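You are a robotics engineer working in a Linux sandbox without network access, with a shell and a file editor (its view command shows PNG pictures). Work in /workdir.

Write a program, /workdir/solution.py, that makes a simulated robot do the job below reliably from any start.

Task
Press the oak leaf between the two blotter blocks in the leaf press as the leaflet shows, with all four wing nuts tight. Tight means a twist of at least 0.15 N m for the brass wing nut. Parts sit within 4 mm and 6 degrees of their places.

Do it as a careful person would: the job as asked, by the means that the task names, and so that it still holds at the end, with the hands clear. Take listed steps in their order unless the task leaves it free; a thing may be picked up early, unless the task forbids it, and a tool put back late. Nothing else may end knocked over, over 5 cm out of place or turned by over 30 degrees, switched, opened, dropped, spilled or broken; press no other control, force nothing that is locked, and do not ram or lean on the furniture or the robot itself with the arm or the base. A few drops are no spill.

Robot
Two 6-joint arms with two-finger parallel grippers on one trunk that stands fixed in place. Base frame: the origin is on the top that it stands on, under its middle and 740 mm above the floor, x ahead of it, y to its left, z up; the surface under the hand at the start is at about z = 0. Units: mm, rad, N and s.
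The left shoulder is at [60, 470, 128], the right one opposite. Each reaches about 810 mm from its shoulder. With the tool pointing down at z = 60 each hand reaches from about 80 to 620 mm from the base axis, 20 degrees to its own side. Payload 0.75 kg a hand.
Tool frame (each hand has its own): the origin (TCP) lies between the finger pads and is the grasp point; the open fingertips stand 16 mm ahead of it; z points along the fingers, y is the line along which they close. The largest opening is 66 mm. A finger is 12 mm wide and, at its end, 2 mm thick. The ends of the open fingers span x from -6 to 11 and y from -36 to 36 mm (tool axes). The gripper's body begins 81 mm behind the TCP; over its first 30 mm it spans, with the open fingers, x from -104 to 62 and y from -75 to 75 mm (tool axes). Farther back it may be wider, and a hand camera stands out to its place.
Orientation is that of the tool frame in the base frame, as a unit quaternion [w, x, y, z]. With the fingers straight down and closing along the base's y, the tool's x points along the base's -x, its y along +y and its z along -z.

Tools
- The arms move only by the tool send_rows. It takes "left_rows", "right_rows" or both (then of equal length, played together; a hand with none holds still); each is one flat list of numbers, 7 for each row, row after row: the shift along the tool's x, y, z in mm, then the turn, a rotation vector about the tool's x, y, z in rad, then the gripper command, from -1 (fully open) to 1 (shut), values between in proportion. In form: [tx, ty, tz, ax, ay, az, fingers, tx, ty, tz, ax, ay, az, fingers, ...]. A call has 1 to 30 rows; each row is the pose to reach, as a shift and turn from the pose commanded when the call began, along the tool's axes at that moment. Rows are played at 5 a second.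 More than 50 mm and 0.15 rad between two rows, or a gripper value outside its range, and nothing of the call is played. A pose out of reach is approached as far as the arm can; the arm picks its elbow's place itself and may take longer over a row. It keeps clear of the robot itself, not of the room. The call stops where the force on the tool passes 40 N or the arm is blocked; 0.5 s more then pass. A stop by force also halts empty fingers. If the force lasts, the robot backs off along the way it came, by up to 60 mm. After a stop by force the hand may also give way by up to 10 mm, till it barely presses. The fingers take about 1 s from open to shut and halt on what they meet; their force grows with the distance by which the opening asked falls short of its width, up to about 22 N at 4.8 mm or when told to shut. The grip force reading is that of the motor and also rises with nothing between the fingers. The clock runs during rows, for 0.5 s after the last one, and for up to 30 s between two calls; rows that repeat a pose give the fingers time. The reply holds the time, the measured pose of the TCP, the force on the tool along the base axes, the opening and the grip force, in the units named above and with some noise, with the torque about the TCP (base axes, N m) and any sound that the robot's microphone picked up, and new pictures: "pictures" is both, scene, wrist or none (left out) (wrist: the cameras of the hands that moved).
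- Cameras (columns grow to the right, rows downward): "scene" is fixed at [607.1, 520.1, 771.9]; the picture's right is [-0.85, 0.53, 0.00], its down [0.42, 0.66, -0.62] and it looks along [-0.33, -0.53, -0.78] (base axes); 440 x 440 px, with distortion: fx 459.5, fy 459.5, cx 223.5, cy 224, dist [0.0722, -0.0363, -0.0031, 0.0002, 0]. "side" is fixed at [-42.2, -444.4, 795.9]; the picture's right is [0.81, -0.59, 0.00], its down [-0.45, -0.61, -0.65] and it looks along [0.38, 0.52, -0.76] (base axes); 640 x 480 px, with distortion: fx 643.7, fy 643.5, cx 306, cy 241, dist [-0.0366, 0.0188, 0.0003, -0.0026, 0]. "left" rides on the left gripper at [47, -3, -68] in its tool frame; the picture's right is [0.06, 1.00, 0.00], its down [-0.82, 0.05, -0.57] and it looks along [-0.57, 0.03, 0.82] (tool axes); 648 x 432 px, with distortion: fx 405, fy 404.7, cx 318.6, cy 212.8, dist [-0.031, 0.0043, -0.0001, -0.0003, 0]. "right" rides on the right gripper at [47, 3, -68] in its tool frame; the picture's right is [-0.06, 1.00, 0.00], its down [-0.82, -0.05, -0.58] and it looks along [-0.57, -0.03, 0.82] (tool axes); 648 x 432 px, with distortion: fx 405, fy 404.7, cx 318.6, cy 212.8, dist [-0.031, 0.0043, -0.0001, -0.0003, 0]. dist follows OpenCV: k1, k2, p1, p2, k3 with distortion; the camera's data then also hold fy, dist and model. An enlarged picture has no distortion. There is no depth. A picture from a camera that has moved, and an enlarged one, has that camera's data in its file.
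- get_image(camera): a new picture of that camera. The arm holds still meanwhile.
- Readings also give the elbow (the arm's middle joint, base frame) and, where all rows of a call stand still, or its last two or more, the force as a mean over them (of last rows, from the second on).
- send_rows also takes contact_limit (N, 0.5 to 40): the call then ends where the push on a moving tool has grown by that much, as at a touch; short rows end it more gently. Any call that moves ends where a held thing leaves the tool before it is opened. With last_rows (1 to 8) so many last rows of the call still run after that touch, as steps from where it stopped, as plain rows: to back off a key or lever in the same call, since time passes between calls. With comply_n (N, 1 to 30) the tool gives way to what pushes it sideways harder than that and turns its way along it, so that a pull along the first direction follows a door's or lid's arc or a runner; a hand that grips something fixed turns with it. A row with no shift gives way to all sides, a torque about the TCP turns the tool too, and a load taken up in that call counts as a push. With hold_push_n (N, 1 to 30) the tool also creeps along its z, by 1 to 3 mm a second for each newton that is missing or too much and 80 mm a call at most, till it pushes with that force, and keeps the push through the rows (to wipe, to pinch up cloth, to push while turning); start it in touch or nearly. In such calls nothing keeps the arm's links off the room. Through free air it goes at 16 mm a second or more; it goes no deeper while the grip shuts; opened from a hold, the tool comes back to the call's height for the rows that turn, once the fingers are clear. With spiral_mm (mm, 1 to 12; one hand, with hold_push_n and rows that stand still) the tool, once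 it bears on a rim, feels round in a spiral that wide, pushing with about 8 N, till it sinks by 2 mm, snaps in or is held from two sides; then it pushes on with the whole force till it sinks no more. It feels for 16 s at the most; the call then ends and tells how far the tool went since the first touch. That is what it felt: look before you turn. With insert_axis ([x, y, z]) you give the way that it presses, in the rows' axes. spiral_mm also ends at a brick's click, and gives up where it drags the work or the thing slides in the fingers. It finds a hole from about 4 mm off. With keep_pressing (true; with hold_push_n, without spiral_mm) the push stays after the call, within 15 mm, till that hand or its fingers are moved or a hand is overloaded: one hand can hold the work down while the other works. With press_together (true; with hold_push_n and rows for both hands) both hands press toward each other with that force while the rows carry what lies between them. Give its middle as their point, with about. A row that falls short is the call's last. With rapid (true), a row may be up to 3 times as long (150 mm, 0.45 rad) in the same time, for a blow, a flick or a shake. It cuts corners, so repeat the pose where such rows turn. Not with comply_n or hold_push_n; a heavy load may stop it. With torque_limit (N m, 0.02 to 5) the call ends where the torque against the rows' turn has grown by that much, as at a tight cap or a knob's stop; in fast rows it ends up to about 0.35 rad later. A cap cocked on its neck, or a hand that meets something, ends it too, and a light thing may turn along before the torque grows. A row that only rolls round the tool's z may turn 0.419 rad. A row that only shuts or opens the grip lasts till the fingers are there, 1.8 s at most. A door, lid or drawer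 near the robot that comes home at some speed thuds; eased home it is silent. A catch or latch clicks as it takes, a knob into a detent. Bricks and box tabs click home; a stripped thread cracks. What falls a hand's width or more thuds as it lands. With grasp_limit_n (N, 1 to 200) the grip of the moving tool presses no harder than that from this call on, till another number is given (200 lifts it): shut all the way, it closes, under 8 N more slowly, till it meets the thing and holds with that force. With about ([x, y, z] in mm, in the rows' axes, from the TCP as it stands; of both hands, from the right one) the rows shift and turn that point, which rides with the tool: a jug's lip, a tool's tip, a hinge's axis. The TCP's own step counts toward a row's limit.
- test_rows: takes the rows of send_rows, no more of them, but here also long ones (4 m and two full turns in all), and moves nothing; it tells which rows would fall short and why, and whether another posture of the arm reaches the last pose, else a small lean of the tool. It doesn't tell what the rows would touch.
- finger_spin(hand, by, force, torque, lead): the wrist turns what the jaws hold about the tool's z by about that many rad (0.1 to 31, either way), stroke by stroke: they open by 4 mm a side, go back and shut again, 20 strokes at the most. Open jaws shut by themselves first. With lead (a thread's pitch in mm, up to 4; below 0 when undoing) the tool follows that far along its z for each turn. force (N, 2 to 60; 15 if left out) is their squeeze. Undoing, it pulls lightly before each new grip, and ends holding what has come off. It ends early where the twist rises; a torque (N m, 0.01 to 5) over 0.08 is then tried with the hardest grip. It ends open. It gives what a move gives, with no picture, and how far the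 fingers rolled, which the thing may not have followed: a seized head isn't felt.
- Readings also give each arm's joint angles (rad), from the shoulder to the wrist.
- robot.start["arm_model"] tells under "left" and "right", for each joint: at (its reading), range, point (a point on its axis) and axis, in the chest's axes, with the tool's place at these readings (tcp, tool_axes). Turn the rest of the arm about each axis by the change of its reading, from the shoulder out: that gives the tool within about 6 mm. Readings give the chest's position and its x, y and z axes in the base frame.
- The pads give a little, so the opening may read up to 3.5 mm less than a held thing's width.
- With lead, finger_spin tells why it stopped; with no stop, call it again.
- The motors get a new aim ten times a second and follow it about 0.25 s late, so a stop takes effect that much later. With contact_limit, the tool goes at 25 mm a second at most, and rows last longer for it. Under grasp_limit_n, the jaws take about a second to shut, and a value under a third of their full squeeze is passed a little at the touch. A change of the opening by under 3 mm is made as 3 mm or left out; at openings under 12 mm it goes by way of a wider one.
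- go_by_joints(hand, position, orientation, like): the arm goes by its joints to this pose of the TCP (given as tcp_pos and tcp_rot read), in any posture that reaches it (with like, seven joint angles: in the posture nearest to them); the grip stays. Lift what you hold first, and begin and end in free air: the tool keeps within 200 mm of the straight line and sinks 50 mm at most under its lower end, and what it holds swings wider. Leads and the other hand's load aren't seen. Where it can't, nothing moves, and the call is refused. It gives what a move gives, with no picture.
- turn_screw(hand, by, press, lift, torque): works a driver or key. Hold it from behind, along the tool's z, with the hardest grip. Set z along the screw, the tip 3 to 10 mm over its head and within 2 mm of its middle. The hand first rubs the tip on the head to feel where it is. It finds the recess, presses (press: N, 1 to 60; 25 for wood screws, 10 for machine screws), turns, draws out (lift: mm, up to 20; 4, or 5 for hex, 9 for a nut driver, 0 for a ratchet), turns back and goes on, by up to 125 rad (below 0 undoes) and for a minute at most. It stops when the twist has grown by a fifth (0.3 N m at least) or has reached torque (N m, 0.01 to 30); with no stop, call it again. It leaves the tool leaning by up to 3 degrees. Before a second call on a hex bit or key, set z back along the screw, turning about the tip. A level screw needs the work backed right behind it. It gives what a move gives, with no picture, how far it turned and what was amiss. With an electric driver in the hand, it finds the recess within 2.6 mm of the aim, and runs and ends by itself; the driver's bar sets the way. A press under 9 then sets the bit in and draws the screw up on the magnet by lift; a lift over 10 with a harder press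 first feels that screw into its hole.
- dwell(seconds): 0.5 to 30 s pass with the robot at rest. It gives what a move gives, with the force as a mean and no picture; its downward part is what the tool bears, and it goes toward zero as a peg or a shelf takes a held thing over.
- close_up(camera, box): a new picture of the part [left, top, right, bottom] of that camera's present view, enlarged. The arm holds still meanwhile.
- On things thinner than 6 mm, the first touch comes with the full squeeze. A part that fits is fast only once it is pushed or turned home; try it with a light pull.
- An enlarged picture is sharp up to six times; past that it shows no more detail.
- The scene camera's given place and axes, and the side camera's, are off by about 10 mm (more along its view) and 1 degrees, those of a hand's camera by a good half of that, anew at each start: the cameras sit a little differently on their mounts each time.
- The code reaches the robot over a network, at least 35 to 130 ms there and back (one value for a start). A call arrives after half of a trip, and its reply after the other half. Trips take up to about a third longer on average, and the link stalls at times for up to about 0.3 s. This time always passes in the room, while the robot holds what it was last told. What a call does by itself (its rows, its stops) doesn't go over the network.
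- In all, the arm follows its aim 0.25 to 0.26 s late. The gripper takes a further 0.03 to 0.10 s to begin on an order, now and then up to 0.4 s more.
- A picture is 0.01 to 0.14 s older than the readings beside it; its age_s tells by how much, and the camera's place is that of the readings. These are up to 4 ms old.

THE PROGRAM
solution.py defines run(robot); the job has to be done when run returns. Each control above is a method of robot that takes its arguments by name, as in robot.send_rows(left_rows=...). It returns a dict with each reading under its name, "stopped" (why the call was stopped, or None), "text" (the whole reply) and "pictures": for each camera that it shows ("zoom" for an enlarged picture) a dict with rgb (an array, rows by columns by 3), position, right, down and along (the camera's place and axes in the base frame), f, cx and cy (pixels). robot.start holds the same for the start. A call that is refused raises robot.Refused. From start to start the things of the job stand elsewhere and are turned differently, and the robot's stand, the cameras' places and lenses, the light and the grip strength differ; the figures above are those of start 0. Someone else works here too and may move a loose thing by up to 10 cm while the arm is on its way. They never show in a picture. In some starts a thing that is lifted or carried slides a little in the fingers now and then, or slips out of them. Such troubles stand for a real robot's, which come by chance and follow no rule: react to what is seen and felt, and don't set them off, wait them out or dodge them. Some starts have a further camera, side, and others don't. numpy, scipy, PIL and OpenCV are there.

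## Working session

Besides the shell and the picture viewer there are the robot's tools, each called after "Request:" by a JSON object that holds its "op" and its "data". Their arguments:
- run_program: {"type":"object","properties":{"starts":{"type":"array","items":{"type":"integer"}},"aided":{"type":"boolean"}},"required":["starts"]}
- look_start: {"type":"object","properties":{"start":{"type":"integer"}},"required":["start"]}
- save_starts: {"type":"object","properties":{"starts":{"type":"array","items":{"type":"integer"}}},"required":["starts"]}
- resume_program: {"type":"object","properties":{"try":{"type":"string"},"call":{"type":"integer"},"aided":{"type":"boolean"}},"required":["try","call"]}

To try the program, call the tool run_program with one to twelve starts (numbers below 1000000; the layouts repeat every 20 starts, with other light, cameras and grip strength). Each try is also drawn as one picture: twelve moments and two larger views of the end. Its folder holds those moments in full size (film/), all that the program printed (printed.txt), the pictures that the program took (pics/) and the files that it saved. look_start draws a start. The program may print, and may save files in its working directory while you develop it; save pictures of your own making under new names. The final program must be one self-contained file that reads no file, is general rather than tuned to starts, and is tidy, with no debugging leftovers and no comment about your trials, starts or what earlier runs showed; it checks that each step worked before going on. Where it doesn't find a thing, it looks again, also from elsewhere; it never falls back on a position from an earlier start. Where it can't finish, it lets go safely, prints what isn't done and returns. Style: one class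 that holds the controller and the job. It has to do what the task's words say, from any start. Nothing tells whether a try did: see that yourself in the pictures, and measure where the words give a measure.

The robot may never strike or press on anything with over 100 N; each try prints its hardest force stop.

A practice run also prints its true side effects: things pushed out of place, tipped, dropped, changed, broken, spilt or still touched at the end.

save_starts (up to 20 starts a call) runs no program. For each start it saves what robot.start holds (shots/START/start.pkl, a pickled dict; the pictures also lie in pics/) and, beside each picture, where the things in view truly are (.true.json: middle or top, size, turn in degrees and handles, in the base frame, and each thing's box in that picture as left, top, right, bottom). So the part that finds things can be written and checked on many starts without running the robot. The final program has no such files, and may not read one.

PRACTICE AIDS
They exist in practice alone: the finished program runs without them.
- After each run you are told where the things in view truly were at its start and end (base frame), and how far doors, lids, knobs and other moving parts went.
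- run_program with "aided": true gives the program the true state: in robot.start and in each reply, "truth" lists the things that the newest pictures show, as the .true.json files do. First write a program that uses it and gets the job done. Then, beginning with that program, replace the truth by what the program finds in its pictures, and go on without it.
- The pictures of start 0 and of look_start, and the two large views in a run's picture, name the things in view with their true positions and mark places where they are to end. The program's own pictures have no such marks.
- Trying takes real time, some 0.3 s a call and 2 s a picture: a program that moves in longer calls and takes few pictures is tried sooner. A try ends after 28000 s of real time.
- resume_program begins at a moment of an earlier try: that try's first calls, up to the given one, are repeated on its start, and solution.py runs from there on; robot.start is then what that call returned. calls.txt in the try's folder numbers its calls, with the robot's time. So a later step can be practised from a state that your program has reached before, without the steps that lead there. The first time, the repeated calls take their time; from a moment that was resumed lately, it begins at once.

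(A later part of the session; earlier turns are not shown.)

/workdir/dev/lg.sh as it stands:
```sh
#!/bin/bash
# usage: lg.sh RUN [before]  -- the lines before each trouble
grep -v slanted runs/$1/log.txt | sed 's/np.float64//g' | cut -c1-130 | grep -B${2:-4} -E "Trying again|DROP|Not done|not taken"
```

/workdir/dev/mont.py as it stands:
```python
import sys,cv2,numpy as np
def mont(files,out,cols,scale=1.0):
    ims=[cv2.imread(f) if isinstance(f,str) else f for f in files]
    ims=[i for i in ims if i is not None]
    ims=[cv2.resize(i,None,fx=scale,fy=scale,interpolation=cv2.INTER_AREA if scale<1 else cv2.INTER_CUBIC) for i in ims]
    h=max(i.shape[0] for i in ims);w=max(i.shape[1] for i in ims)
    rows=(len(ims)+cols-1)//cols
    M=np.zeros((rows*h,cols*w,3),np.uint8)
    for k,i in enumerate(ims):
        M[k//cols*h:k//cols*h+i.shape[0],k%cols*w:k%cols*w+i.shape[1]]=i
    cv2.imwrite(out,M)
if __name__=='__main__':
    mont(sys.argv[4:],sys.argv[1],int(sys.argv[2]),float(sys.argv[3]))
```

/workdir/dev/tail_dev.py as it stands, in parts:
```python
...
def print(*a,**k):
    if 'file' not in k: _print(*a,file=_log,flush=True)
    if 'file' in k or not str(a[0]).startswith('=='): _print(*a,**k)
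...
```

Request:
{"op": "run_program", "data": {"starts": [44,45,48,52,53,56,57,47]}}

```text
start 44: the program ran to its end; ended at 1906 s after 1495 calls; force stops 0; side effects: none; picture: runs/054_start44/film.png
truly, at the start (base frame, mm): leaf press base middle [297.0, 29.0, 40.0], turned 25.0 degrees; blotter block middle [210.0, 220.0, 26.0], turned -90.0 degrees; blotter block middle [390.0, 220.0, 26.0], turned -90.0 degrees; orange oak leaf middle [300.0, 225.0, 22.0], turned -90.0 degrees; press top plate middle [230.0, -255.0, 43.0], turned -90.0 degrees; brass wing nut middle [335.0, -215.0, 20.0], turned -90.0 degrees; brass wing nut middle [405.0, -215.0, 20.0], turned -90.0 degrees; brass wing nut middle [335.0, -295.0, 20.0], turned -90.0 degrees; brass wing nut middle [405.0, -295.0, 20.0], turned -90.0 degrees; press parts board middle [305.0, -15.0, 11.0], turned -90.0 degrees; leaf press leaflet middle [561.0, 5.0, 133.0], turned -89.0 degrees
truly, at the end (base frame, mm): leaf press base middle [298.0, 34.0, 40.0], turned 23.0 degrees; blotter block middle [297.0, 38.0, 44.0], turned 23.0 degrees; blotter block middle [298.0, 35.0, 33.0], turned 23.0 degrees; orange oak leaf middle [293.0, 34.0, 39.0], turned 23.0 degrees; press top plate middle [297.0, 36.0, 72.0], turned -157.0 degrees; brass wing nut middle [395.0, 34.0, 73.0], turned 2.0 degrees; brass wing nut middle [201.0, 35.0, 73.0], turned 45.0 degrees; brass wing nut middle [364.0, 106.0, 73.0], turned -50.0 degrees; brass wing nut middle [232.0, -37.0, 73.0], turned 109.0 degrees; striped runner middle [341.0, 480.0, 15.0], its own corners [[341.0, 455.0, 1.0], [194.0, 528.0, 25.0], [211.0, 397.0, 1.0], [498.0, 448.0, 1.0]], 25% lying open; press parts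 board middle [305.0, -15.0, 11.0], turned -90.0 degrees
Trying again: a wing nut has slipped
The leaf is pressed.

start 45: the program ran to its end; ended at 1602 s after 1252 calls; force stops 0; side effects: none; picture: runs/054_start45/film.png
truly, at the start (base frame, mm): leaf press base middle [312.0, 57.0, 40.0], turned -72.0 degrees; blotter block middle [255.0, 273.0, 26.0], turned -89.0 degrees; blotter block middle [435.0, 276.0, 26.0], turned -89.0 degrees; orange oak leaf middle [345.0, 279.0, 22.0], turned -89.0 degrees; press top plate middle [283.0, -202.0, 43.0], turned -89.0 degrees; brass wing nut middle [387.0, -160.0, 20.0], turned -89.0 degrees; brass wing nut middle [457.0, -159.0, 20.0], turned -89.0 degrees; brass wing nut middle [389.0, -240.0, 20.0], turned -89.0 degrees; brass wing nut middle [448.0, -251.0, 16.0], turned -34.0 degrees; press parts board middle [354.0, 40.0, 11.0], turned -89.0 degrees; leaf press leaflet middle [620.0, 26.0, 133.0], turned -89.0 degrees
truly, at the end (base frame, mm): leaf press base middle [313.0, 58.0, 40.0], turned -75.0 degrees; blotter block middle [313.0, 58.0, 33.0], turned -75.0 degrees; blotter block middle [313.0, 56.0, 44.0], turned -76.0 degrees; orange oak leaf middle [312.0, 60.0, 39.0], turned -76.0 degrees; press top plate middle [314.0, 57.0, 72.0], turned -75.0 degrees; brass wing nut middle [298.0, -38.0, 73.0], turned 73.0 degrees; brass wing nut middle [373.0, -18.0, 73.0], turned 90.0 degrees; brass wing nut middle [252.0, 134.0, 73.0], turned 137.0 degrees; brass wing nut middle [327.0, 154.0, 73.0], turned 169.0 degrees; striped runner middle [391.0, 529.0, 15.0], its own corners [[391.0, 505.0, 1.0], [244.0, 578.0, 25.0], [261.0, 447.0, 1.0], [548.0, 497.0, 1.0]],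 25% lying open; press parts board middle [354.0, 40.0, 11.0], turned -89.0 degrees
Trying again: the left arm was stopped: stopped in row 7 (left hand): the held thing left the tool; the commanded pose is now the measured one
The leaf is pressed.

start 48: the program crashed; ended at 1529 s after 815 calls; force stops 0; side effects: none; picture: runs/054_start48/film.png
truly, at the start (base frame, mm): leaf press base middle [291.0, 26.0, 40.0], turned 1.0 degrees; blotter block middle [217.0, 320.0, 26.0], turned -92.0 degrees; blotter block middle [396.0, 313.0, 26.0], turned -92.0 degrees; orange oak leaf middle [307.0, 322.0, 22.0], turned -92.0 degrees; press top plate middle [218.0, -155.0, 43.0], turned -92.0 degrees; brass wing nut middle [325.0, -119.0, 20.0], turned -92.0 degrees; brass wing nut middle [394.0, -122.0, 20.0], turned -92.0 degrees; brass wing nut middle [321.0, -199.0, 20.0], turned -92.0 degrees; brass wing nut middle [400.0, -203.0, 16.0], turned -92.0 degrees; press parts board middle [302.0, 82.0, 11.0], turned -92.0 degrees; leaf press leaflet middle [575.0, 85.0, 133.0], turned -90.0 degrees
truly, at the end (base frame, mm): leaf press base middle [290.0, 23.0, 40.0], turned 3.0 degrees; blotter block middle [291.0, 23.0, 44.0], turned 2.0 degrees; blotter block middle [291.0, 22.0, 33.0], turned 2.0 degrees; orange oak leaf middle [286.0, 22.0, 39.0], turned 2.0 degrees; press top plate middle [290.0, 24.0, 72.0], turned -177.0 degrees; brass wing nut middle [214.0, 102.0, 16.0], turned 119.0 degrees; brass wing nut middle [381.0, -12.0, 74.0], turned -92.0 degrees; brass wing nut middle [322.0, -199.0, 20.0], turned -92.0 degrees; brass wing nut middle [377.0, 66.0, 74.0], turned -14.0 degrees; press parts board middle [302.0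, 82.0, 11.0], turned -92.0 degrees; leaf press leaflet middle [575.0, 85.0, 133.0], turned -90.0 degrees
Trying again: the views of the press base do not agree
Trying again: the views of the press base do not agree
Trying again: the views of the press base do not agree
Trying again: the views of the press base do not agree
Trying again: the views of the press base do not agree
Trying again: the views of the press base do not agree
Trying again: the left arm was stopped: stopped in row 13 (left hand): the held thing left the tool; the commanded pose is now the measured one
Trying again: a wing nut is not on its stud
Traceback (most recent call last):
  File "solution.py", line 1859, in run
    try: J.run()
         ~~~~~^^
  File "solution.py", line 1776, in run
    self.checkpoint(step, in_a_row)
    ~~~~~~~~~~~~~~~^^^^^^^^^^^^^^^^
  File "solution.py", line 1834, in checkpoint
    if s.robot.t>CAP or s.troubles>MOST: raise RuntimeError('dev cap')
                                         ^^^^^^^^^^^^^^^^^^^^^^^^^^^^^
RuntimeError: dev cap

start 52: the program ran to its end; ended at 1678 s after 1236 calls; force stops 0; side effects: none; picture: runs/054_start52/film.png
truly, at the start (base frame, mm): leaf press base middle [323.0, -81.0, 40.0], turned 179.0 degrees; blotter block middle [259.0, 175.0, 26.0], turned -90.0 degrees; blotter block middle [439.0, 177.0, 26.0], turned -90.0 degrees; orange oak leaf middle [349.0, 181.0, 22.0], turned -90.0 degrees; press top plate middle [283.0, -299.0, 43.0], turned -90.0 degrees; brass wing nut middle [388.0, -258.0, 20.0], turned -90.0 degrees; brass wing nut middle [458.0, -258.0, 20.0], turned -90.0 degrees; brass wing nut middle [374.0, -317.0, 16.0], turned -37.0 degrees; brass wing nut middle [459.0, -338.0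, 20.0], turned -90.0 degrees; striped runner middle [391.0, 429.0, 15.0], its own corners [[391.0, 405.0, 1.0], [244.0, 478.0, 25.0], [261.0, 347.0, 1.0], [548.0, 397.0, 1.0]], 25% lying open; press parts board middle [356.0, -59.0, 11.0], turned -90.0 degrees; leaf press leaflet middle [619.0, -40.0, 133.0], turned -92.0 degrees
truly, at the end (base frame, mm): leaf press base middle [323.0, -83.0, 40.0], turned 176.0 degrees; blotter block middle [321.0, -83.0, 33.0], turned 176.0 degrees; blotter block middle [322.0, -83.0, 44.0], turned -4.0 degrees; orange oak leaf middle [326.0, -82.0, 39.0], turned 177.0 degrees; press top plate middle [323.0, -84.0, 72.0], turned 176.0 degrees; brass wing nut middle [237.0, -38.0, 73.0], turned 103.0 degrees; brass wing nut middle [409.0, -129.0, 73.0], turned 58.0 degrees; brass wing nut middle [414.0, -51.0, 73.0], turned 83.0 degrees; brass wing nut middle [231.0, -116.0, 73.0], turned 78.0 degrees; striped runner middle [391.0, 429.0, 15.0], its own corners [[391.0, 405.0, 1.0], [244.0, 478.0, 25.0], [261.0, 347.0, 1.0], [548.0, 397.0, 1.0]], 25% lying open; press parts board middle [356.0, -58.0, 11.0], turned -90.0 degrees
Trying again: the fingers missed the wing nut
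The leaf is pressed.

start 53: the program ran to its end; ended at 1795 s after 1387 calls; force stops 0; side effects: none; picture: runs/054_start53/film.png
truly, at the start (base frame, mm): leaf press base middle [327.0, 60.0, 40.0], turned 93.0 degrees; blotter block middle [267.0, 263.0, 26.0], turned -91.0 degrees; blotter block middle [447.0, 261.0, 26.0], turned -91.0 degrees; orange oak leaf middle [357.0, 267.0, 22.0], turned -91.0 degrees; press top plate middle [281.0, -212.0, 43.0], turned -91.0 degrees; brass wing nut middle [387.0, -173.0, 20.0], turned -91.0 degrees; brass wing nut middle [457.0, -174.0, 20.0], turned -91.0 degrees; brass wing nut middle [393.0, -263.0, 16.0], turned 106.0 degrees; brass wing nut middle [456.0, -254.0, 20.0], turned -91.0 degrees; press parts board middle [359.0, 27.0, 11.0], turned -91.0 degrees; leaf press leaflet middle [619.0, -64.0, 133.0], turned -90.0 degrees
truly, at the end (base frame, mm): leaf press base middle [324.0, 59.0, 40.0], turned 89.0 degrees; blotter block middle [322.0, 60.0, 33.0], turned -91.0 degrees; blotter block middle [323.0, 60.0, 44.0], turned -92.0 degrees; orange oak leaf middle [324.0, 63.0, 39.0], turned -91.0 degrees; press top plate middle [323.0, 59.0, 72.0], turned -91.0 degrees; brass wing nut middle [361.0, -30.0, 73.0], turned 100.0 degrees; brass wing nut middle [287.0, 149.0, 73.0], turned 88.0 degrees; brass wing nut middle [365.0, 148.0, 73.0], turned 133.0 degrees; brass wing nut middle [283.0, -29.0, 73.0], turned 89.0 degrees; striped runner middle [391.0, 530.0, 15.0], its own corners [[391.0, 505.0, 1.0], [244.0, 578.0, 25.0], [261.0, 447.0, 1.0], [548.0, 498.0, 1.0]], 25% lying open; press parts board middle [359.0, 27.0, 11.0], turned -91.0 degrees; leaf press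 leaflet middle [619.0, -64.0, 133.0], turned -90.0 degrees
Trying again: a wing nut does not go on its stud
The leaf is pressed.

start 56: the program ran to its end; ended at 1811 s after 1287 calls; force stops 0; side effects: none; picture: runs/054_start56/film.png
truly, at the start (base frame, mm): leaf press base middle [335.0, 10.0, 40.0], turned -9.0 degrees; blotter block middle [257.0, 277.0, 26.0], turned -89.0 degrees; blotter block middle [437.0, 280.0, 26.0], turned -89.0 degrees; orange oak leaf middle [347.0, 284.0, 22.0], turned -89.0 degrees; press top plate middle [284.0, -197.0, 43.0], turned -89.0 degrees; brass wing nut middle [388.0, -156.0, 20.0], turned -89.0 degrees; brass wing nut middle [458.0, -155.0, 20.0], turned -89.0 degrees; brass wing nut middle [367.0, -221.0, 16.0], turned 36.0 degrees; brass wing nut middle [459.0, -235.0, 20.0], turned -89.0 degrees; press parts board middle [356.0, 44.0, 11.0], turned -89.0 degrees; leaf press leaflet middle [625.0, 35.0, 133.0], turned -90.0 degrees
truly, at the end (base frame, mm): leaf press base middle [323.0, 21.0, 40.0], turned -10.0 degrees; blotter block middle [321.0, 21.0, 33.0], turned -10.0 degrees; blotter block middle [321.0, 21.0, 44.0], turned -10.0 degrees; orange oak leaf middle [317.0, 21.0, 39.0], turned -9.0 degrees; press top plate middle [322.0, 22.0, 72.0], turned -10.0 degrees; brass wing nut middle [228.0, -2.0, 73.0], turned 88.0 degrees; brass wing nut middle [242.0, 75.0, 73.0], turned -38.0 degrees; brass wing nut middle [417.0, 44.0, 73.0], turned 158.0 degrees; brass wing nut middle [403.0, -33.0, 73.0], turned 76.0 degrees; striped runner middle [391.0, 529.0, 15.0], its own corners [[391.0, 505.0, 1.0], [244.0, 578.0, 25.0], [261.0, 447.0, 1.0], [548.0, 497.0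, 1.0]], 25% lying open; press parts board middle [356.0, 44.0, 11.0], turned -89.0 degrees
Trying again: the hand was stopped at a wing nut
The leaf is pressed.

start 57: the program ran to its end; ended at 1755 s after 1360 calls; force stops 0; side effects: none; picture: runs/054_start57/film.png
truly, at the start (base frame, mm): leaf press base middle [320.0, 14.0, 40.0], turned -176.0 degrees; blotter block middle [257.0, 270.0, 26.0], turned -90.0 degrees; blotter block middle [437.0, 271.0, 26.0], turned -90.0 degrees; orange oak leaf middle [347.0, 275.0, 22.0], turned -90.0 degrees; press top plate middle [279.0, -205.0, 43.0], turned -90.0 degrees; brass wing nut middle [384.0, -165.0, 20.0], turned -90.0 degrees; brass wing nut middle [454.0, -164.0, 20.0], turned -90.0 degrees; brass wing nut middle [385.0, -245.0, 20.0], turned -90.0 degrees; brass wing nut middle [455.0, -244.0, 20.0], turned -90.0 degrees; press parts board middle [353.0, 35.0, 11.0], turned -90.0 degrees; leaf press leaflet middle [612.0, 10.0, 133.0], turned -89.0 degrees
truly, at the end (base frame, mm): leaf press base middle [311.0, 3.0, 40.0], turned -175.0 degrees; blotter block middle [310.0, 4.0, 33.0], turned 5.0 degrees; blotter block middle [311.0, 4.0, 44.0], turned 5.0 degrees; orange oak leaf middle [307.0, 5.0, 39.0], turned 4.0 degrees; press top plate middle [311.0, 4.0, 72.0], turned -175.0 degrees; brass wing nut middle [226.0, -44.0, 73.0], turned 118.0 degrees; brass wing nut middle [403.0, -28.0, 73.0], turned 102.0 degrees; brass wing nut middle [396.0, 50.0, 73.0], turned -51.0 degrees; brass wing nut middle [219.0, 34.0, 73.0], turned 72.0 degrees; striped runner middle [391.0, 530.0, 15.0], its own corners [[391.0, 505.0, 1.0], [244.0, 578.0, 25.0], [261.0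, 447.0, 1.0], [548.0, 498.0, 1.0]], 25% lying open; press parts board middle [353.0, 35.0, 11.0], turned -90.0 degrees
The leaf is pressed.

start 47: the program ran to its end; ended at 1772 s after 1428 calls; force stops 0; side effects: none; picture: runs/054_start47/film.png
truly, at the start (base frame, mm): leaf press base middle [262.0, -49.0, 40.0], turned 174.0 degrees; blotter block middle [216.0, 228.0, 26.0], turned -92.0 degrees; blotter block middle [396.0, 223.0, 26.0], turned -92.0 degrees; orange oak leaf middle [306.0, 231.0, 22.0], turned -92.0 degrees; press top plate middle [221.0, -247.0, 43.0], turned -92.0 degrees; brass wing nut middle [313.0, -204.0, 16.0], turned -17.0 degrees; brass wing nut middle [398.0, -212.0, 20.0], turned -92.0 degrees; brass wing nut middle [325.0, -290.0, 20.0], turned -92.0 degrees; brass wing nut middle [392.0, -304.0, 16.0], turned 84.0 degrees; press parts board middle [304.0, -10.0, 11.0], turned -92.0 degrees; leaf press leaflet middle [571.0, -54.0, 133.0], turned -90.0 degrees
truly, at the end (base frame, mm): leaf press base middle [260.0, -49.0, 40.0], turned 171.0 degrees; blotter block middle [258.0, -49.0, 44.0], turned -9.0 degrees; blotter block middle [259.0, -48.0, 33.0], turned -9.0 degrees; orange oak leaf middle [264.0, -50.0, 39.0], turned 171.0 degrees; press top plate middle [259.0, -51.0, 72.0], turned 171.0 degrees; brass wing nut middle [354.0, -24.0, 73.0], turned -90.0 degrees; brass wing nut middle [342.0, -101.0, 73.0], turned 76.0 degrees; brass wing nut middle [166.0, -75.0, 73.0], turned 90.0 degrees; brass wing nut middle [178.0, 2.0, 73.0], turned -76.0 degrees; striped runner middle [341.0, 479.0, 15.0], its own corners [[341.0, 455.0, 1.0], [194.0, 528.0, 25.0], [211.0, 397.0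, 1.0], [498.0, 447.0, 1.0]], 25% lying open; press parts board middle [304.0, -9.0, 11.0], turned -92.0 degrees; leaf press leaflet middle [571.0, -54.0, 133.0], turned -90.0 degrees
Trying again: the left arm was stopped: stopped in row 3 (left hand): the held thing left the tool; the commanded pose is now the measured one
Trying again: the right arm was stopped: stopped in row 5 (right hand): the held thing left the tool; the commanded pose is now the measured one
The leaf is pressed.
```

```bash
cd /workdir; ls runs/054_start44 | grep -v "^v\|^c[0-9]"; ls runs/054_start44/film | head -30; for s in 44 45 47 52 53 56 57; do echo "## $s"; grep -E "^ (check|over|seat|felt|plate) " runs/054_start$s/log.txt | cut -c1-70; done; grep -E "misfit" runs/054_start48/log.txt; grep misfit\  runs/054_start*/log.txt | cut -c1-50
```

```text
calls.txt
film
film.png
log.txt
pics
printed.txt
solution.py
texts.txt
00_0s.png
01_61s.png
02_121s.png
03_197s.png
04_317s.png
05_443s.png
06_676s.png
07_881s.png
08_1087s.png
09_1338s.png
10_1562s.png
11_1906s.png
## 44
 check 1.0 [-0.08 -0.09 -0.12 -0.07]
 check 0.97 [ 0.3   0.11  1.04 -0.08]
 check 1.0 [-0.2  -1.47 -0.24  0.06]
 over [ 1.74 -0.4  25.79 -0.35 -0.42  0.15]
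 seat [ 1.46  0.75 19.46  0.6  -1.34  0.42]
 felt [ 1.15  0.11 -1.82 -0.7  -1.31  0.57]
 plate 0.69 [ 1.56  0.29  0.32  0.74 -0.08  0.06]
## 45
 check 1.0 [0.31 0.06 0.43 0.11]
 check 0.97 [ 0.95  0.14  0.89 -0.12]
 check 1.0 [ 0.33  0.1   0.6  -0.1 ]
 over [ 0.61 -0.39 25.43 -0.2   0.06  0.04]
 seat [-0.16  0.65  0.05  0.04  0.23  0.38]
 plate 0.77 [ 1.71 -0.15  0.49  0.57  0.29  0.42]
## 47
 check 1.0 [ 0.08 -0.23  0.14 -0.17]
 check 1.0 [ 0.54  0.43 -0.04 -0.43]
 check 1.0 [ 0.85  0.41 -2.7  -0.44]
 check 1.0 [ 0.85  0.28  0.07 -0.22]
 over [ 0.37 -0.16 26.11  0.06 -0.63  0.23]
 seat [-0.26 -0.77  2.41  0.16 -0.32  0.07]
 plate 0.75 [-0.29 -1.47  0.48  0.32 -0.62 -0.07]
## 52
 check 1.0 [-1.23  0.25  0.44  0.17]
 check 0.96 [ 0.38 -0.96 -0.02  0.11]
 check 1.0 [ 0.18  0.98  0.44 -0.16]
 over [ 0.23  0.65 27.29  0.1  -0.39  0.18]
 seat [-1.49  1.11  2.14  0.4   0.02  0.04]
 plate 0.75 [ 0.92 -0.07  0.62  0.71 -0.16  0.12]
## 53
 check 1.0 [0.07 0.46 0.45 0.04]
 check 0.95 [ 0.59  0.1   1.2  -0.31]
 check 1.0 [ 0.06 -0.05  0.45  0.02]
 over [ 0.31  0.4  26.32  0.37 -0.03  0.03]
 seat [-1.35  0.53 -0.3   0.28  0.25 -0.  ]
 plate 0.78 [-0.97 -0.58  0.98  0.81 -0.09 -0.03]
## 56
 check 1.0 [ 0.59  0.54  0.24 -0.31]
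 check 0.96 [ 0.35 -0.23  0.78 -0.01]
 check 1.0 [-0.68  0.01  0.22 -0.23]
 over [ 0.19  0.38 23.82  0.43  0.15  0.1 ]
 seat [-0.37 -0.1   1.43  0.19 -0.12  0.24]
 plate 0.71 [-1.27 -1.14  0.49 -0.26 -0.89  0.11]
## 57
 check 1.0 [ 0.29 -0.74 -0.03  0.15]
 check 0.98 [ 0.34  0.36  0.62 -0.23]
 check 1.0 [0.5 0.4 0.1 0. ]
 over [ 0.5  -0.71 27.1  -0.87 -0.38  0.08]
 seat [-1.59  0.04 -1.55 -0.24  0.17 -0.21]
 plate 0.79 [-0.17 -0.23  0.23 -0.46 -0.38 -0.16]
misfit0 0.7251958300157378 8 [293.26  25.15  29.9    1.01   0.  ]
misfit 0.724420719780833 8 [293.27  25.15  29.91   1.01   0.  ]
misfit0 0.7708485878552684 9 [291.34  24.11  29.35   1.29   0.  ]
misfit 0.7707943888033932 9 [291.34  24.11  29.35   1.29   0.  ]
misfit0 0.7324329221303205 9 [292.09  24.77  30.05   1.24   0.  ]
misfit 0.7327794303679807 9 [292.11  24.78  30.05   1.24   0.  ]
misfit0 0.7417263514670104 8 [293.74  25.57  29.05   1.06   0.  ]
misfit 0.7414876542229657 8 [293.73  25.57  29.05   1.06   0.  ]
misfit0 0.7537990557639316 9 [293.12  24.81  29.13   1.17   0.  ]
misfit 0.7530637234612201 9 [293.13  24.81  29.13   1.17   0.  ]
misfit0 0.7380005956462674 9 [293.3   25.22  29.28   1.06   0.  ]
misfit 0.7262049672299827 8 [292.71  24.9   28.88   1.01   0.  ]
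misfit0 0.775757827641758 10 [292.73  24.47  29.61   1.27   0.  ]
misfit 0.776892856331903 10 [292.73  24.47  29.61   1.27   0.  ]
runs/054_start44/log.txt:misfit 0.6876480198857061
runs/054_start45/log.txt:misfit 0.6071565033946401
runs/054_start47/log.txt:misfit 0.5504101058632281
runs/054_start48/log.txt:misfit 0.724420719780833 
runs/054_start48/log.txt:misfit 0.7707943888033932
runs/054_start48/log.txt:misfit 0.7327794303679807
runs/054_start48/log.txt:misfit 0.7414876542229657
runs/054_start48/log.txt:misfit 0.7530637234612201
runs/054_start48/log.txt:misfit 0.7262049672299827
runs/054_start48/log.txt:misfit 0.776892856331903 
runs/054_start52/log.txt:misfit 0.7920455986669134
runs/054_start53/log.txt:misfit 0.6169763210317148
runs/054_start56/log.txt:misfit 0.7673648922105127
runs/054_start57/log.txt:misfit 0.6728839522057353
```

```bash
cd /workdir && ls runs/054_start48/*.jpg | head -12 | xargs python3 dev/mont.py /tmp/m.png 4 0.6; dev/lg.sh 054_start48 12 | tail -48
```

```text
== survey [] call 41 t 104 real 97 cpu 17
misfit0 0.7708485878552684 9 [291.34  24.11  29.35   1.29   0.  ]
misfit 0.7707943888033932 9 [291.34  24.11  29.35   1.29   0.  ]
Trying again: the views of the press base do not agree
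== survey [] call 80 t 205 real 201 cpu 33
misfit0 0.7324329221303205 9 [292.09  24.77  30.05   1.24   0.  ]
misfit 0.7327794303679807 9 [292.11  24.78  30.05   1.24   0.  ]
Trying again: the views of the press base do not agree
== survey [] call 119 t 304 real 291 cpu 49
misfit0 0.7417263514670104 8 [293.74  25.57  29.05   1.06   0.  ]
misfit 0.7414876542229657 8 [293.73  25.57  29.05   1.06   0.  ]
Trying again: the views of the press base do not agree
== survey [] call 158 t 404 real 371 cpu 64
misfit0 0.7537990557639316 9 [293.12  24.81  29.13   1.17   0.  ]
misfit 0.7530637234612201 9 [293.13  24.81  29.13   1.17   0.  ]
Trying again: the views of the press base do not agree
== survey [] call 197 t 507 real 463 cpu 82
misfit0 0.7380005956462674 9 [293.3   25.22  29.28   1.06   0.  ]
misfit 0.7262049672299827 8 [292.71  24.9   28.88   1.01   0.  ]
Trying again: the views of the press base do not agree
--
 aside 1.0 9 [ 0.18  0.3  -0.66]
 held leaf 0.72 [-3.86  0.17 -0.35  0.88 -0.26 -1.23] 51.4
 press 0.79 73 [-0.68 -0.15  0.15 -0.04]
 put [ 0.45 -0.1  -0.73 -0.06 -0.28  0.08]
 press 0.93 120 [0.8  0.26 0.04 0.07]
 check 0.97 [-0.2  -0.16 -0.19 -0.09]
== add_part ['upper blotter'] call 345 t 834 real 799 cpu 159
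  level ['1.00 94 0.010']
upper blotter [217.95 319.24  31.07  87.84   0.  ]
 refit 1.0 61 [ 0.28 -0.13 -1.72  0.06  0.22 -0.12]
 at [-0.   -0.34 -1.89]
 gap 55.3 56
Trying again: the left arm was stopped: stopped in row 13 (left hand): the held thing left the tool; the commanded pose is now the
--
 hover [ 0.19 -0.35 -1.24  0.    0.78 -0.1 ]
 sunk [ 1.22 -1.03  0.85 -0.04  0.89 -0.11]
 held wing nut 0.24 [ 1.75 -2.    0.33  0.63 -2.16 -1.05] 27.6
 rolled [-0.01  0.98 -6.97] 27.6 5.1943912627319975
== draw_near [] call 771 t 1462 real 1438 cpu 200
pull [-4. -8.  0.] 2 right 589.1427498013643
 short [-2.4 -1.4  0. ]
 find press 0.77 140 [291.9   22.18  31.19   3.06   0.  ]
== run_down [1] call 795 t 1498 real 1469 cpu 201
  not seen 0.17 [-1.05 -4.17  0.96 -1.19 -2.1  74.24]
 find press 0.77 144 [291.73  22.1   31.19   3.09   0.  ]
  not seen 0.16 [-0.79 -4.41  0.48 -1.39 -0.73 75.47]
Trying again: a wing nut is not on its stud
```

View /tmp/m.png

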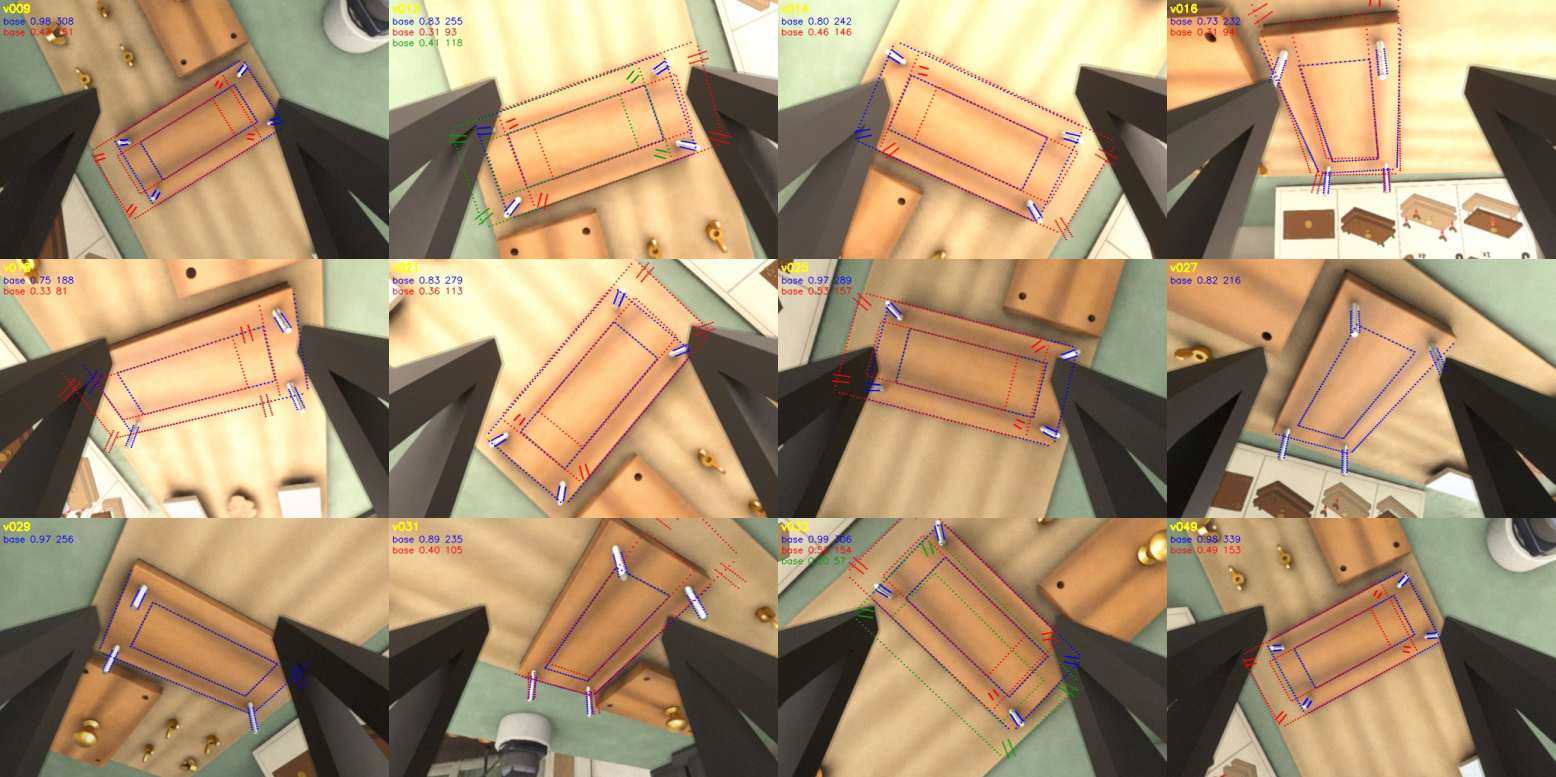

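```bash
cd /workdir && grep -v slanted runs/054_start48/log.txt | cut -c1-130 | tail -34 | head -24; echo; grep -h -E "^ (hover|sunk|rolled|not rolled)" runs/054_start{44,45,47,52,53,56,57}/log.txt | cut -c1-60 | paste - - - | sed 's/  */ /g' | cut -c1-150
```

```text
  centre [-1.31  1.47  1.03 -0.83 -0.7   0.9 ]
  turn 3.14 20.3 None 0.04
  see 0.82 [ 0.28 -0.07  0.99  0.54 -0.59 -0.  ] high -1.44 turned 31.40
  turn 3.14 20.3 None 0.08
  see 0.83 [ 0.71 -0.24 -0.5  -0.04  0.16  1.98] high -2.44 turned 34.50
  centre [ 0.25  0.41  2.38 -0.95 -0.6  -1.86]
  turn 0.68 20.3 None 0.06
  see 0.9 [-0.63  0.27  0.16 -0.38  0.5   6.88] high -2.38 turned 35.06
== add_nut [] call 742 t 1416 real 1381 cpu 197
nut [ 324.6  -120.82   18.44   87.81    0.  ]
  nut? 0.95 0.81 [ 325.11 -122.2    17.61   87.98    0.79]
 pick right True False [ 326.11 -122.24   32.61    0.    180.  ] 35.8
 at [ 0.06 -0.13  1.57]
 gap 35.3 35.8
 held wing nut 0.9 [ 0.08  0.39  1.21 -0.96 -0.34 -0.25] 35.3
 held wing nut 0.95 [ 0.04 -0.12 -0.35  0.01  0.54 -0.43] 35.3
 press 0.93 19 [0.82 4.85 0.   0.79]
 held wing nut 0.91 [-0.01  0.11  0.2  -0.02 -0.29  0.17] 35.3
 press 0.44 13 [ 0.3  -0.7   0.    0.22]
 stud 1 0.9 [ 0.26 -2.26  0.04]
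 hover [ 0.19 -0.35 -1.24  0.    0.78 -0.1 ]
 sunk [ 1.22 -1.03  0.85 -0.04  0.89 -0.11]
 held wing nut 0.24 [ 1.75 -2.    0.33  0.63 -2.16 -1.05] 27.6
 rolled [-0.01  0.98 -6.97] 27.6 5.1943912627319975

 hover [ 0.12 0.07 -3.3 -0.09 0.54 -0.26]	 sunk [ 1.1 -0.23 -0.42 -0.2 0.5 0.21]	 not rolled [-1.41 -2.81 -6.16] 0.0 1.4322554402678722
 hover [ 0.36 0.16 -6.4 -0.3 0.43 -0.05]	 sunk [ 0.49 -0.03 1.6 -0.9 -0.26 -0.21]	 rolled [ 1.01 0.64 -2.32] 35.4 5.192108957876513
 hover [ 0.56 0.09 -3.94 -0.05 0.43 0.13]	 sunk [-0.17 -0.32 1.39 -0.2 -0.12 0.16]	 rolled [-1.73 0.44 -2.95] 35.4 5.183571249852495
 hover [ 0.19 0.13 -5.06 0.26 0.47 0. ]	 sunk [ 0.56 -0.21 0.97 0.05 0.04 0.03]	 rolled [-2.55 0.72 -2.95] 35.4 5.190831350868288
 hover [ 0.53 -0.28 -7.4 -0.01 0.04 -0. ]	 sunk [ 0.9 -1.26 1.23 -0.5 -0.73 -0.01]	 rolled [ 2.47 0.6 -2.15] 35.4 5.1885124524730655
 hover [ 0.11 -0.08 -6.01 0.23 0.57 -0.13]	 sunk [ 0.74 -0.87 1.1 -0.13 -0.03 0.04]	 rolled [ 1.46 1.28 -2.77] 35.2 5.1912798703701934
 hover [ 0.23 -0.51 -6.65 0.02 0.72 -0. ]	 sunk [-1.04 -0.35 2.78 -0.37 -0.28 -0.06]	 rolled [-1.27 -0.03 -3.55] 35.2 5.192451187210483
 hover [ 0.41 0.06 -6.54 0.04 0.64 0.07]	 sunk [ 0.76 0.15 2.24 -0.29 0.08 -0. ]	 rolled [-0.88 0.26 -3.56] 35.2 5.201376785257528
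 hover [ 0.55 -0.06 -5.78 0.4 0.77 0.07]	 sunk [-0.07 0.15 1.63 -0.25 -0.36 0.16]	 rolled [ 0.48 0.72 -3.05] 35.2 5.19121406328688
 hover [ 0.5 0.06 -1.48 0.58 0.68 0.1 ]	 sunk [-0.22 -0.08 1.47 0.17 -0.02 0.31]	 rolled [-1.06 0.55 -2. ] 35.3 5.1930875526199785
 hover [ 0.27 0.19 -3. 0.57 0.58 0.06]	 sunk [ 0.84 -1.09 -1.32 0.61 0.23 -0.05]	 rolled [-1.81 1.33 -1.03] 35.2 5.188159104838917
 hover [ 0.04 0.09 -3.11 0.17 0.45 -0.08]	 sunk [ 0.48 -0.46 -0.02 0.16 0.46 -0.07]	 rolled [-1.37 0.96 -2.4 ] 35.2 5.194440312320751
 hover [ 0.37 0.12 -4.5 0.46 0.75 0.13]	 sunk [ 0.07 -0.85 0.5 0.32 0.2 0.04]	 rolled [-1.73 1.15 -1.22] 35.2 5.185149806623132
 hover [-0.58 -0.12 -2.51 0.38 0.42 0.07]	 sunk [-0.41 0.03 1.49 0. -0.1 -0.17]	 rolled [-1.28 0.08 -2.08] 35.3 5.19001349026063
 hover [ 0.05 0.58 -5.07 0.14 0.21 -0.2 ]	 sunk [ 0.9 0.49 -0.16 -0.28 -0.18 -0.19]	 rolled [-0.74 0.32 -2.48] 35.3 5.195069172806685
 hover [ 0.39 -0.67 -4. -0.06 0.42 -0.18]	 sunk [-0.74 -0.04 1.68 -0.54 -0.33 -0.16]	 rolled [-1.25 0.12 -2.6 ] 35.3 5.190037908703108
 hover [ 0.06 -0.08 -5.29 0.12 0.29 -0.07]	 sunk [ 0.21 -0.96 0.45 0.02 -0.2 -0.03]	 rolled [-1.27 1.28 -2.22] 35.3 5.191209478169819
 hover [ 0.46 -0.31 -5.33 0.35 0.19 -0.14]	 sunk [ 0.57 -0.73 0.75 0. -0.42 -0.25]	 rolled [ 1.54 1. -2.07] 35.3 5.186258509437229
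 hover [ 0.56 -0.18 -9.56 0.26 0.33 0.01]	 sunk [-0.18 -0.1 1.87 -0.3 -0.95 -0.02]	 not rolled [ -1.81 -4.41 -10.55] 33.1 5.194198975632914
 hover [ 0.09 -0.27 -4.59 0.19 0.06 -0.11]	 sunk [ 0.02 0.3 5.8 -0.48 -0.65 -0.14]	 not rolled [ 4.52 -2.2 -6.01] 32.0 5.197334433808408
 hover [ 0.1 1.22 -8.67 -0.23 0.45 -0.01]	 sunk [-2.01 0.63 7.38 -0.72 -1.17 -0.07]	 not rolled [-1.84 -1.74 -7.3 ] 31.7 0
 hover [ 0.61 -0.28 -5.88 0.27 0.32 0.07]	 sunk [-0.06 0.23 1.32 -0.3 -0.25 0.16]	 not rolled [-1.37 -1.1 -1.94] 31.3 2.316346453802937
 hover [ 0.06 0.14 -5.86 0.28 0.22 -0.07]	 sunk [-0.21 0.18 1.78 -0.16 -0.45 -0.09]	 rolled [-0.93 -0.04 -3.01] 35.3 5.188643051263784
 hover [-0.02 0.06 -3.36 -0.03 0.45 -0.16]	 sunk [ 0.5 -0.08 1.11 -0.21 0.28 -0.07]	 rolled [-0.87 0.42 -2.83] 35.3 5.192154145069315
 hover [ 0.46 1.06 -3.72 -0.49 0.7 -0.04]	 sunk [ 0.58 0.97 1.28 -0.8 0.04 0.03]	 rolled [-0.23 0.39 -2.2 ] 35.3 5.193134136123527
 hover [ 0.44 -0.28 -4.47 0.27 0.49 0.14]	 sunk [-0.12 -0.09 1.86 0.04 0.07 0.16]	 rolled [ 1.33 0.56 -2.35] 35.4 5.191704056497853
 hover [-0.08 0.07 -3.44 0.23 0.02 0. ]	 sunk [-0.28 0.25 2.66 -0.14 -0.5 -0.02]	 rolled [-1.7 -0.07 -4.16] 35.6 5.191522312850837
 hover [ 0.36 0.06 -6.43 0.14 0.45 0.21]	 sunk [ 0.06 -0.23 1.6 -0.31 -0.31 0.18]	 rolled [-1.43 0.47 -2.39] 35.4 5.1884884875624735
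 hover [ 0.19 0.75 -3.85 0.24 0.3 0.24]	 sunk [-0.69 0.18 0.72 -0.2 -0.21 0.22]	 rolled [ 0.91 0.87 -3.05] 35.1 5.188710870225705
 hover [ 0.68 -0.13 -5.38 0.46 0.56 0.13]	 sunk [-0.18 -0.36 2.56 0.01 -0.1 0.12]	 rolled [-1.07 0.51 -3.47] 35.2 5.1850747712960406
 hover [ 0.24 -0.46 -9.66 0.27 0.31 0.05]	 sunk [-0.95 0.75 1.61 -0.64 -1.14 0.09]	 rolled [-1.37 -0.84 -3.48] 35.2 5.189228583645297
 hover [ 0.61 -0.29 -3.6 0.19 0.28 0.12]	 sunk [-0.06 -0.55 1.34 -0.17 -0.44 0.12]	 rolled [-2.06 0.82 -3.78] 35.2 5.1804409099658955
 hover [ 0.28 -0.29 -4.68 0.09 0.43 0.02]	 sunk [-0.42 0.76 2.49 -0.53 -0.09 -0.02]	 rolled [ 0.06 1.05 -3.62] 35.2 5.189792583625537
```

```bash
cd /workdir && grep -v slanted runs/054_start53/log.txt | cut -c1-110 | grep -B42 "does not go on" | head -44; grep -B12 -A3 "nut has slipped" runs/054_start44/log.txt | cut -c1-110; ls runs/054_start48/v7[4-7]*.jpg
```

```text
== add_nut [] call 299 t 479 real 503 cpu 50
nut [ 456.37 -181.37   16.83   89.09    0.  ]
  nut? 0.98 0.97 [ 454.76 -182.04   17.77   88.99    0.32]
 pick right True False [ 455.76 -182.06   32.77    0.    180.  ] 35.8
 at [0.98 0.57 0.4 ]
 gap 35.3 35.8
 held wing nut 0.96 [ 0.52  0.73  0.88 -0.94 -0.14 -0.08] 35.3
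 held wing nut 0.99 [-0.02 -0.1  -0.2   0.09 -0.01  0.32] 35.3
 press 0.64 39 [-0.96 -0.13  0.   -0.17]
 held wing nut 0.98 [ 0.01  0.07  0.09 -0.43  0.07 -0.19] 35.3
 press 0.7 69 [-0.44 -0.55 -0.    0.  ]
 stud 2 0.95 [-0.3   1.44  0.01]
 hover [ 0.56 -0.18 -9.56  0.26  0.33  0.01]
 sunk [-0.18 -0.1   1.87 -0.3  -0.95 -0.02]
 held wing nut 0.52 [ 0.7  -3.31 -0.15 -3.09  1.82  0.16] 33.1
 not rolled [ -1.81  -4.41 -10.55] 33.1 5.194198975632914
 held wing nut 0.48 [ 0.11 -2.38  1.9   0.61 -0.52 -3.06] 32.0
 press 0.63 37 [-0.1   0.07  0.   -0.06]
 held wing nut 0.48 [ 0.04 -0.06 -0.08 -0.3   0.05 -0.24] 32.0
 press 0.75 77 [-0.12 -0.3  -0.   -0.15]
 stud 2 0.95 [-0.35  1.43 -0.07]
 hover [ 0.09 -0.27 -4.59  0.19  0.06 -0.11]
 sunk [ 0.02  0.3   5.8  -0.48 -0.65 -0.14]
 held wing nut 0.44 [-0.4   0.99  1.68  0.96  0.83  1.49] 32.0
 not rolled [ 4.52 -2.2  -6.01] 32.0 5.197334433808408
 held wing nut 0.47 [-0.55 -0.06  1.93  1.18  4.25 -3.3 ] 31.7
 press 0.69 38 [0.21 0.46 0.   0.18]
 held wing nut 0.48 [ 0.03  0.1   0.19 -0.12  0.47 -0.44] 31.7
 press 0.7 70 [ 0.11 -0.45  0.   -0.12]
 stud 2 0.96 [-0.58  1.18 -0.07]
 hover [ 0.1   1.22 -8.67 -0.23  0.45 -0.01]
 sunk [-2.01  0.63  7.38 -0.72 -1.17 -0.07]
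 not rolled [-1.84 -1.74 -7.3 ] 31.7 0
 held wing nut 0.49 [-0.07 -0.3   2.41 -1.49  0.63 -1.29] 31.3
 press 0.61 31 [0.03 0.28 0.   0.24]
 held wing nut 0.99 [-1.89  4.08  8.53  2.89 -6.74  6.4 ] 31.3
 press 0.77 68 [-0.17 -0.38  0.   -0.3 ]
 stud 2 0.88 [-0.5   1.39  0.06]
 hover [ 0.61 -0.28 -5.88  0.27  0.32  0.07]
 sunk [-0.06  0.23  1.32 -0.3  -0.25  0.16]
 held wing nut 0.97 [-0.01 -0.66 -0.54 -1.22 -0.07  2.06] 31.3
 not rolled [-1.37 -1.1  -1.94] 31.3 2.316346453802937
Trying again: a wing nut does not go on its stud
 at [-0.13 -0.39 -0.59]
 gap 35.4 35.8
 held wing nut 0.98 [ 0.13  0.68  1.08 -1.23 -0.7  -0.41] 35.4
 held wing nut 0.96 [ 0.   -0.27 -0.6   0.08 -0.07  0.06] 35.4
 press 0.61 39 [1.09 1.68 0.   0.13]
 held wing nut 0.96 [-0.02 -0.01 -0.01  0.11 -0.28  0.17] 35.4
 press 0.66 35 [ 0.91 -0.26  0.    0.15]
 stud 1 0.87 [-1.   -0.38  0.05]
 hover [ 0.12  0.07 -3.3  -0.09  0.54 -0.26]
 sunk [ 1.1  -0.23 -0.42 -0.2   0.5   0.21]
 held wing nut 0.43 [-0.51 -0.57  0.07 -0.09 -0.02 -0.02] 0.0
 not rolled [-1.41 -2.81 -6.16] 0.0 1.4322554402678722
Trying again: a wing nut has slipped
 find press 0.71 168 [295.66  25.94  30.78  24.46   0.  ]
== find_nuts [] call 200 t 357 real 392 cpu 50
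  nut? 0.62 0.81 [117.66  79.77  16.09 -48.76  90.13]
runs/054_start48/v741.jpg
runs/054_start48/v745.jpg
runs/054_start48/v753.jpg
runs/054_start48/v756.jpg
runs/054_start48/v758.jpg
runs/054_start48/v767.jpg
```

```bash
cd /workdir && ls runs/054_start53/v3[0-4]*.jpg | tr '\n' ' '; ls runs/054_start44/v1[6-9]*.jpg | tr '\n' ' '; python3 - <<'E'
import cv2,numpy as np,glob
fs=['054_start48/v756','054_start48/v758','054_start48/v767']
fs+=[f[14:-4] for f in sorted(glob.glob('/workdir/runs/054_start53/v3[01]*.jpg'))+sorted(glob.glob('/workdir/runs/054_start53/v32*.jpg'))][2:5]
fs+=[f[14:-4] for f in sorted(glob.glob('/workdir/runs/054_start44/v1[6-9]*.jpg'))][-3:]
print(fs)
ims=[cv2.resize(cv2.imread('/workdir/runs/'+f+'.jpg')[20:300,170:490],None,fx=1.5,fy=1.5) for f in fs]
for im,f in zip(ims,fs): cv2.putText(im,f,(5,20),0,.6,(0,0,255),2)
cv2.imwrite('/tmp/m.png',np.vstack([np.hstack(ims[i:i+3]) for i in (0,3,6)]))
E
```

```text
runs/054_start53/v303.jpg runs/054_start53/v319.jpg runs/054_start53/v322.jpg runs/054_start53/v324.jpg runs/054_start53/v333.jpg runs/054_start53/v337.jpg runs/054_start53/v339.jpg runs/054_start53/v346.jpg runs/054_start44/v163.jpg runs/054_start44/v165.jpg runs/054_start44/v168.jpg runs/054_start44/v176.jpg runs/054_start44/v179.jpg runs/054_start44/v181.jpg runs/054_start44/v189.jpg ['054_start48/v756', '054_start48/v758', '054_start48/v767', '054_start53/v322', '054_start53/v324', '054_start44/v179', '054_start44/v181', '054_start44/v189']Traceback (most recent call last):
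  File "<stdin>", line 8, in <module>
    return _nx.concatenate(arrs, 0, dtype=dtype, casting=casting)
           ~~~~~~~~~~~~~~~^^^^^^^^^^^^^^^^^^^^^^^^^^^^^^^^^^^^^^^
ValueError: all the input array dimensions except for the concatenation axis must match exactly, but along dimension 1, the array at index 0 has size 1440 and the array at index 2 has size 960
```

View /tmp/m.png

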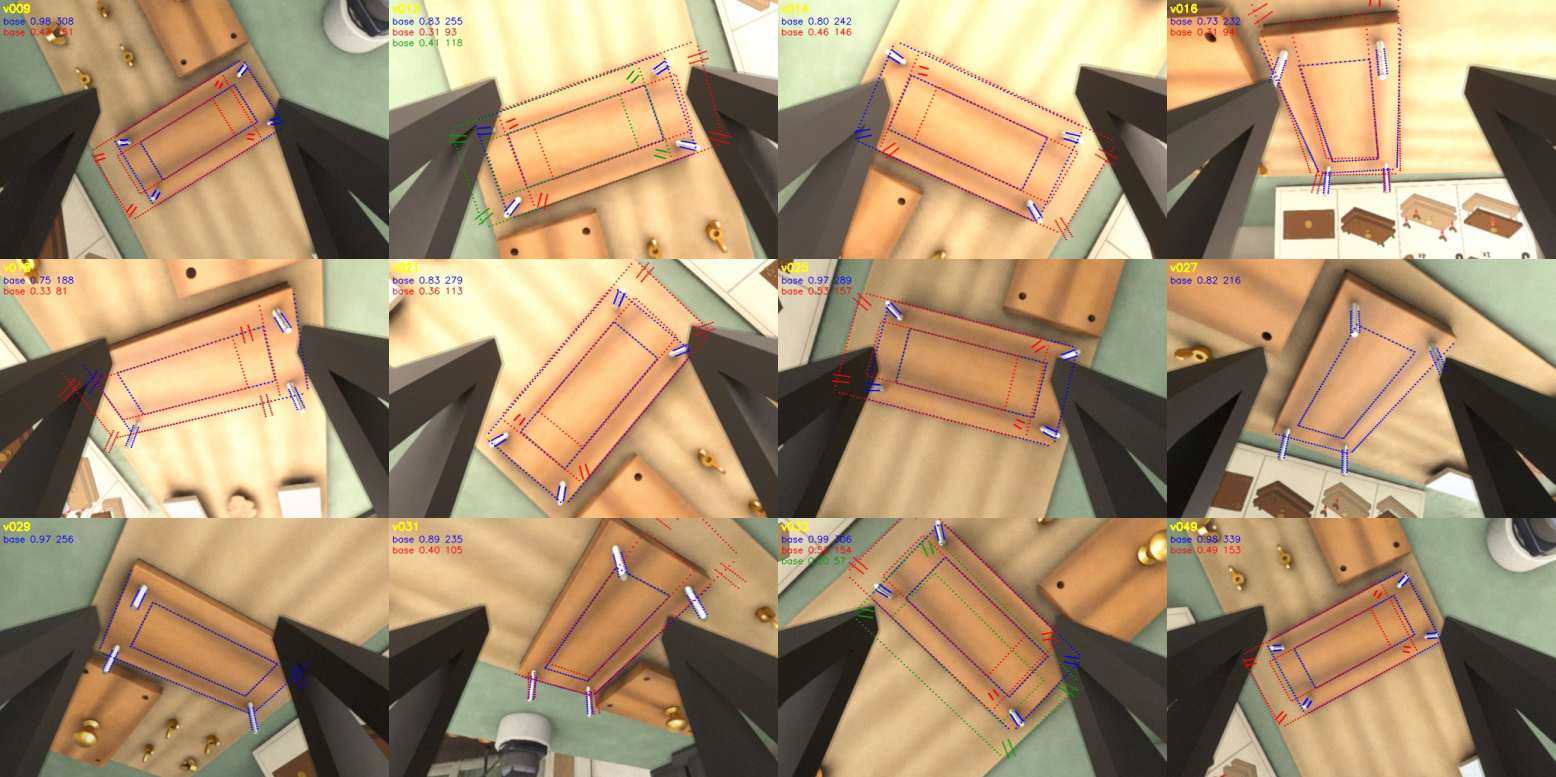

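```bash
cd /workdir && cat > dev/crop.py <<'E'
import cv2,numpy as np,sys
# crop.py COLS files(without runs/ and .jpg)
c=int(sys.argv[1]); fs=sys.argv[2:]
ims=[cv2.resize(cv2.imread('/workdir/runs/'+f+'.jpg')[40:300,170:490],None,fx=1.4,fy=1.4) for f in fs]
for im,f in zip(ims,fs): cv2.putText(im,f,(5,20),0,.6,(0,0,255),2)
while len(ims)%c: ims.append(ims[0]*0)
cv2.imwrite('/tmp/m.png',np.vstack([np.hstack(ims[i:i+c]) for i in range(0,len(ims),c)]))
E
python3 dev/crop.py 3 054_start48/v{756,758,767} 054_start53/v{322,324,333} 054_start44/v{179,181,189}
```

```text
(no output)
```

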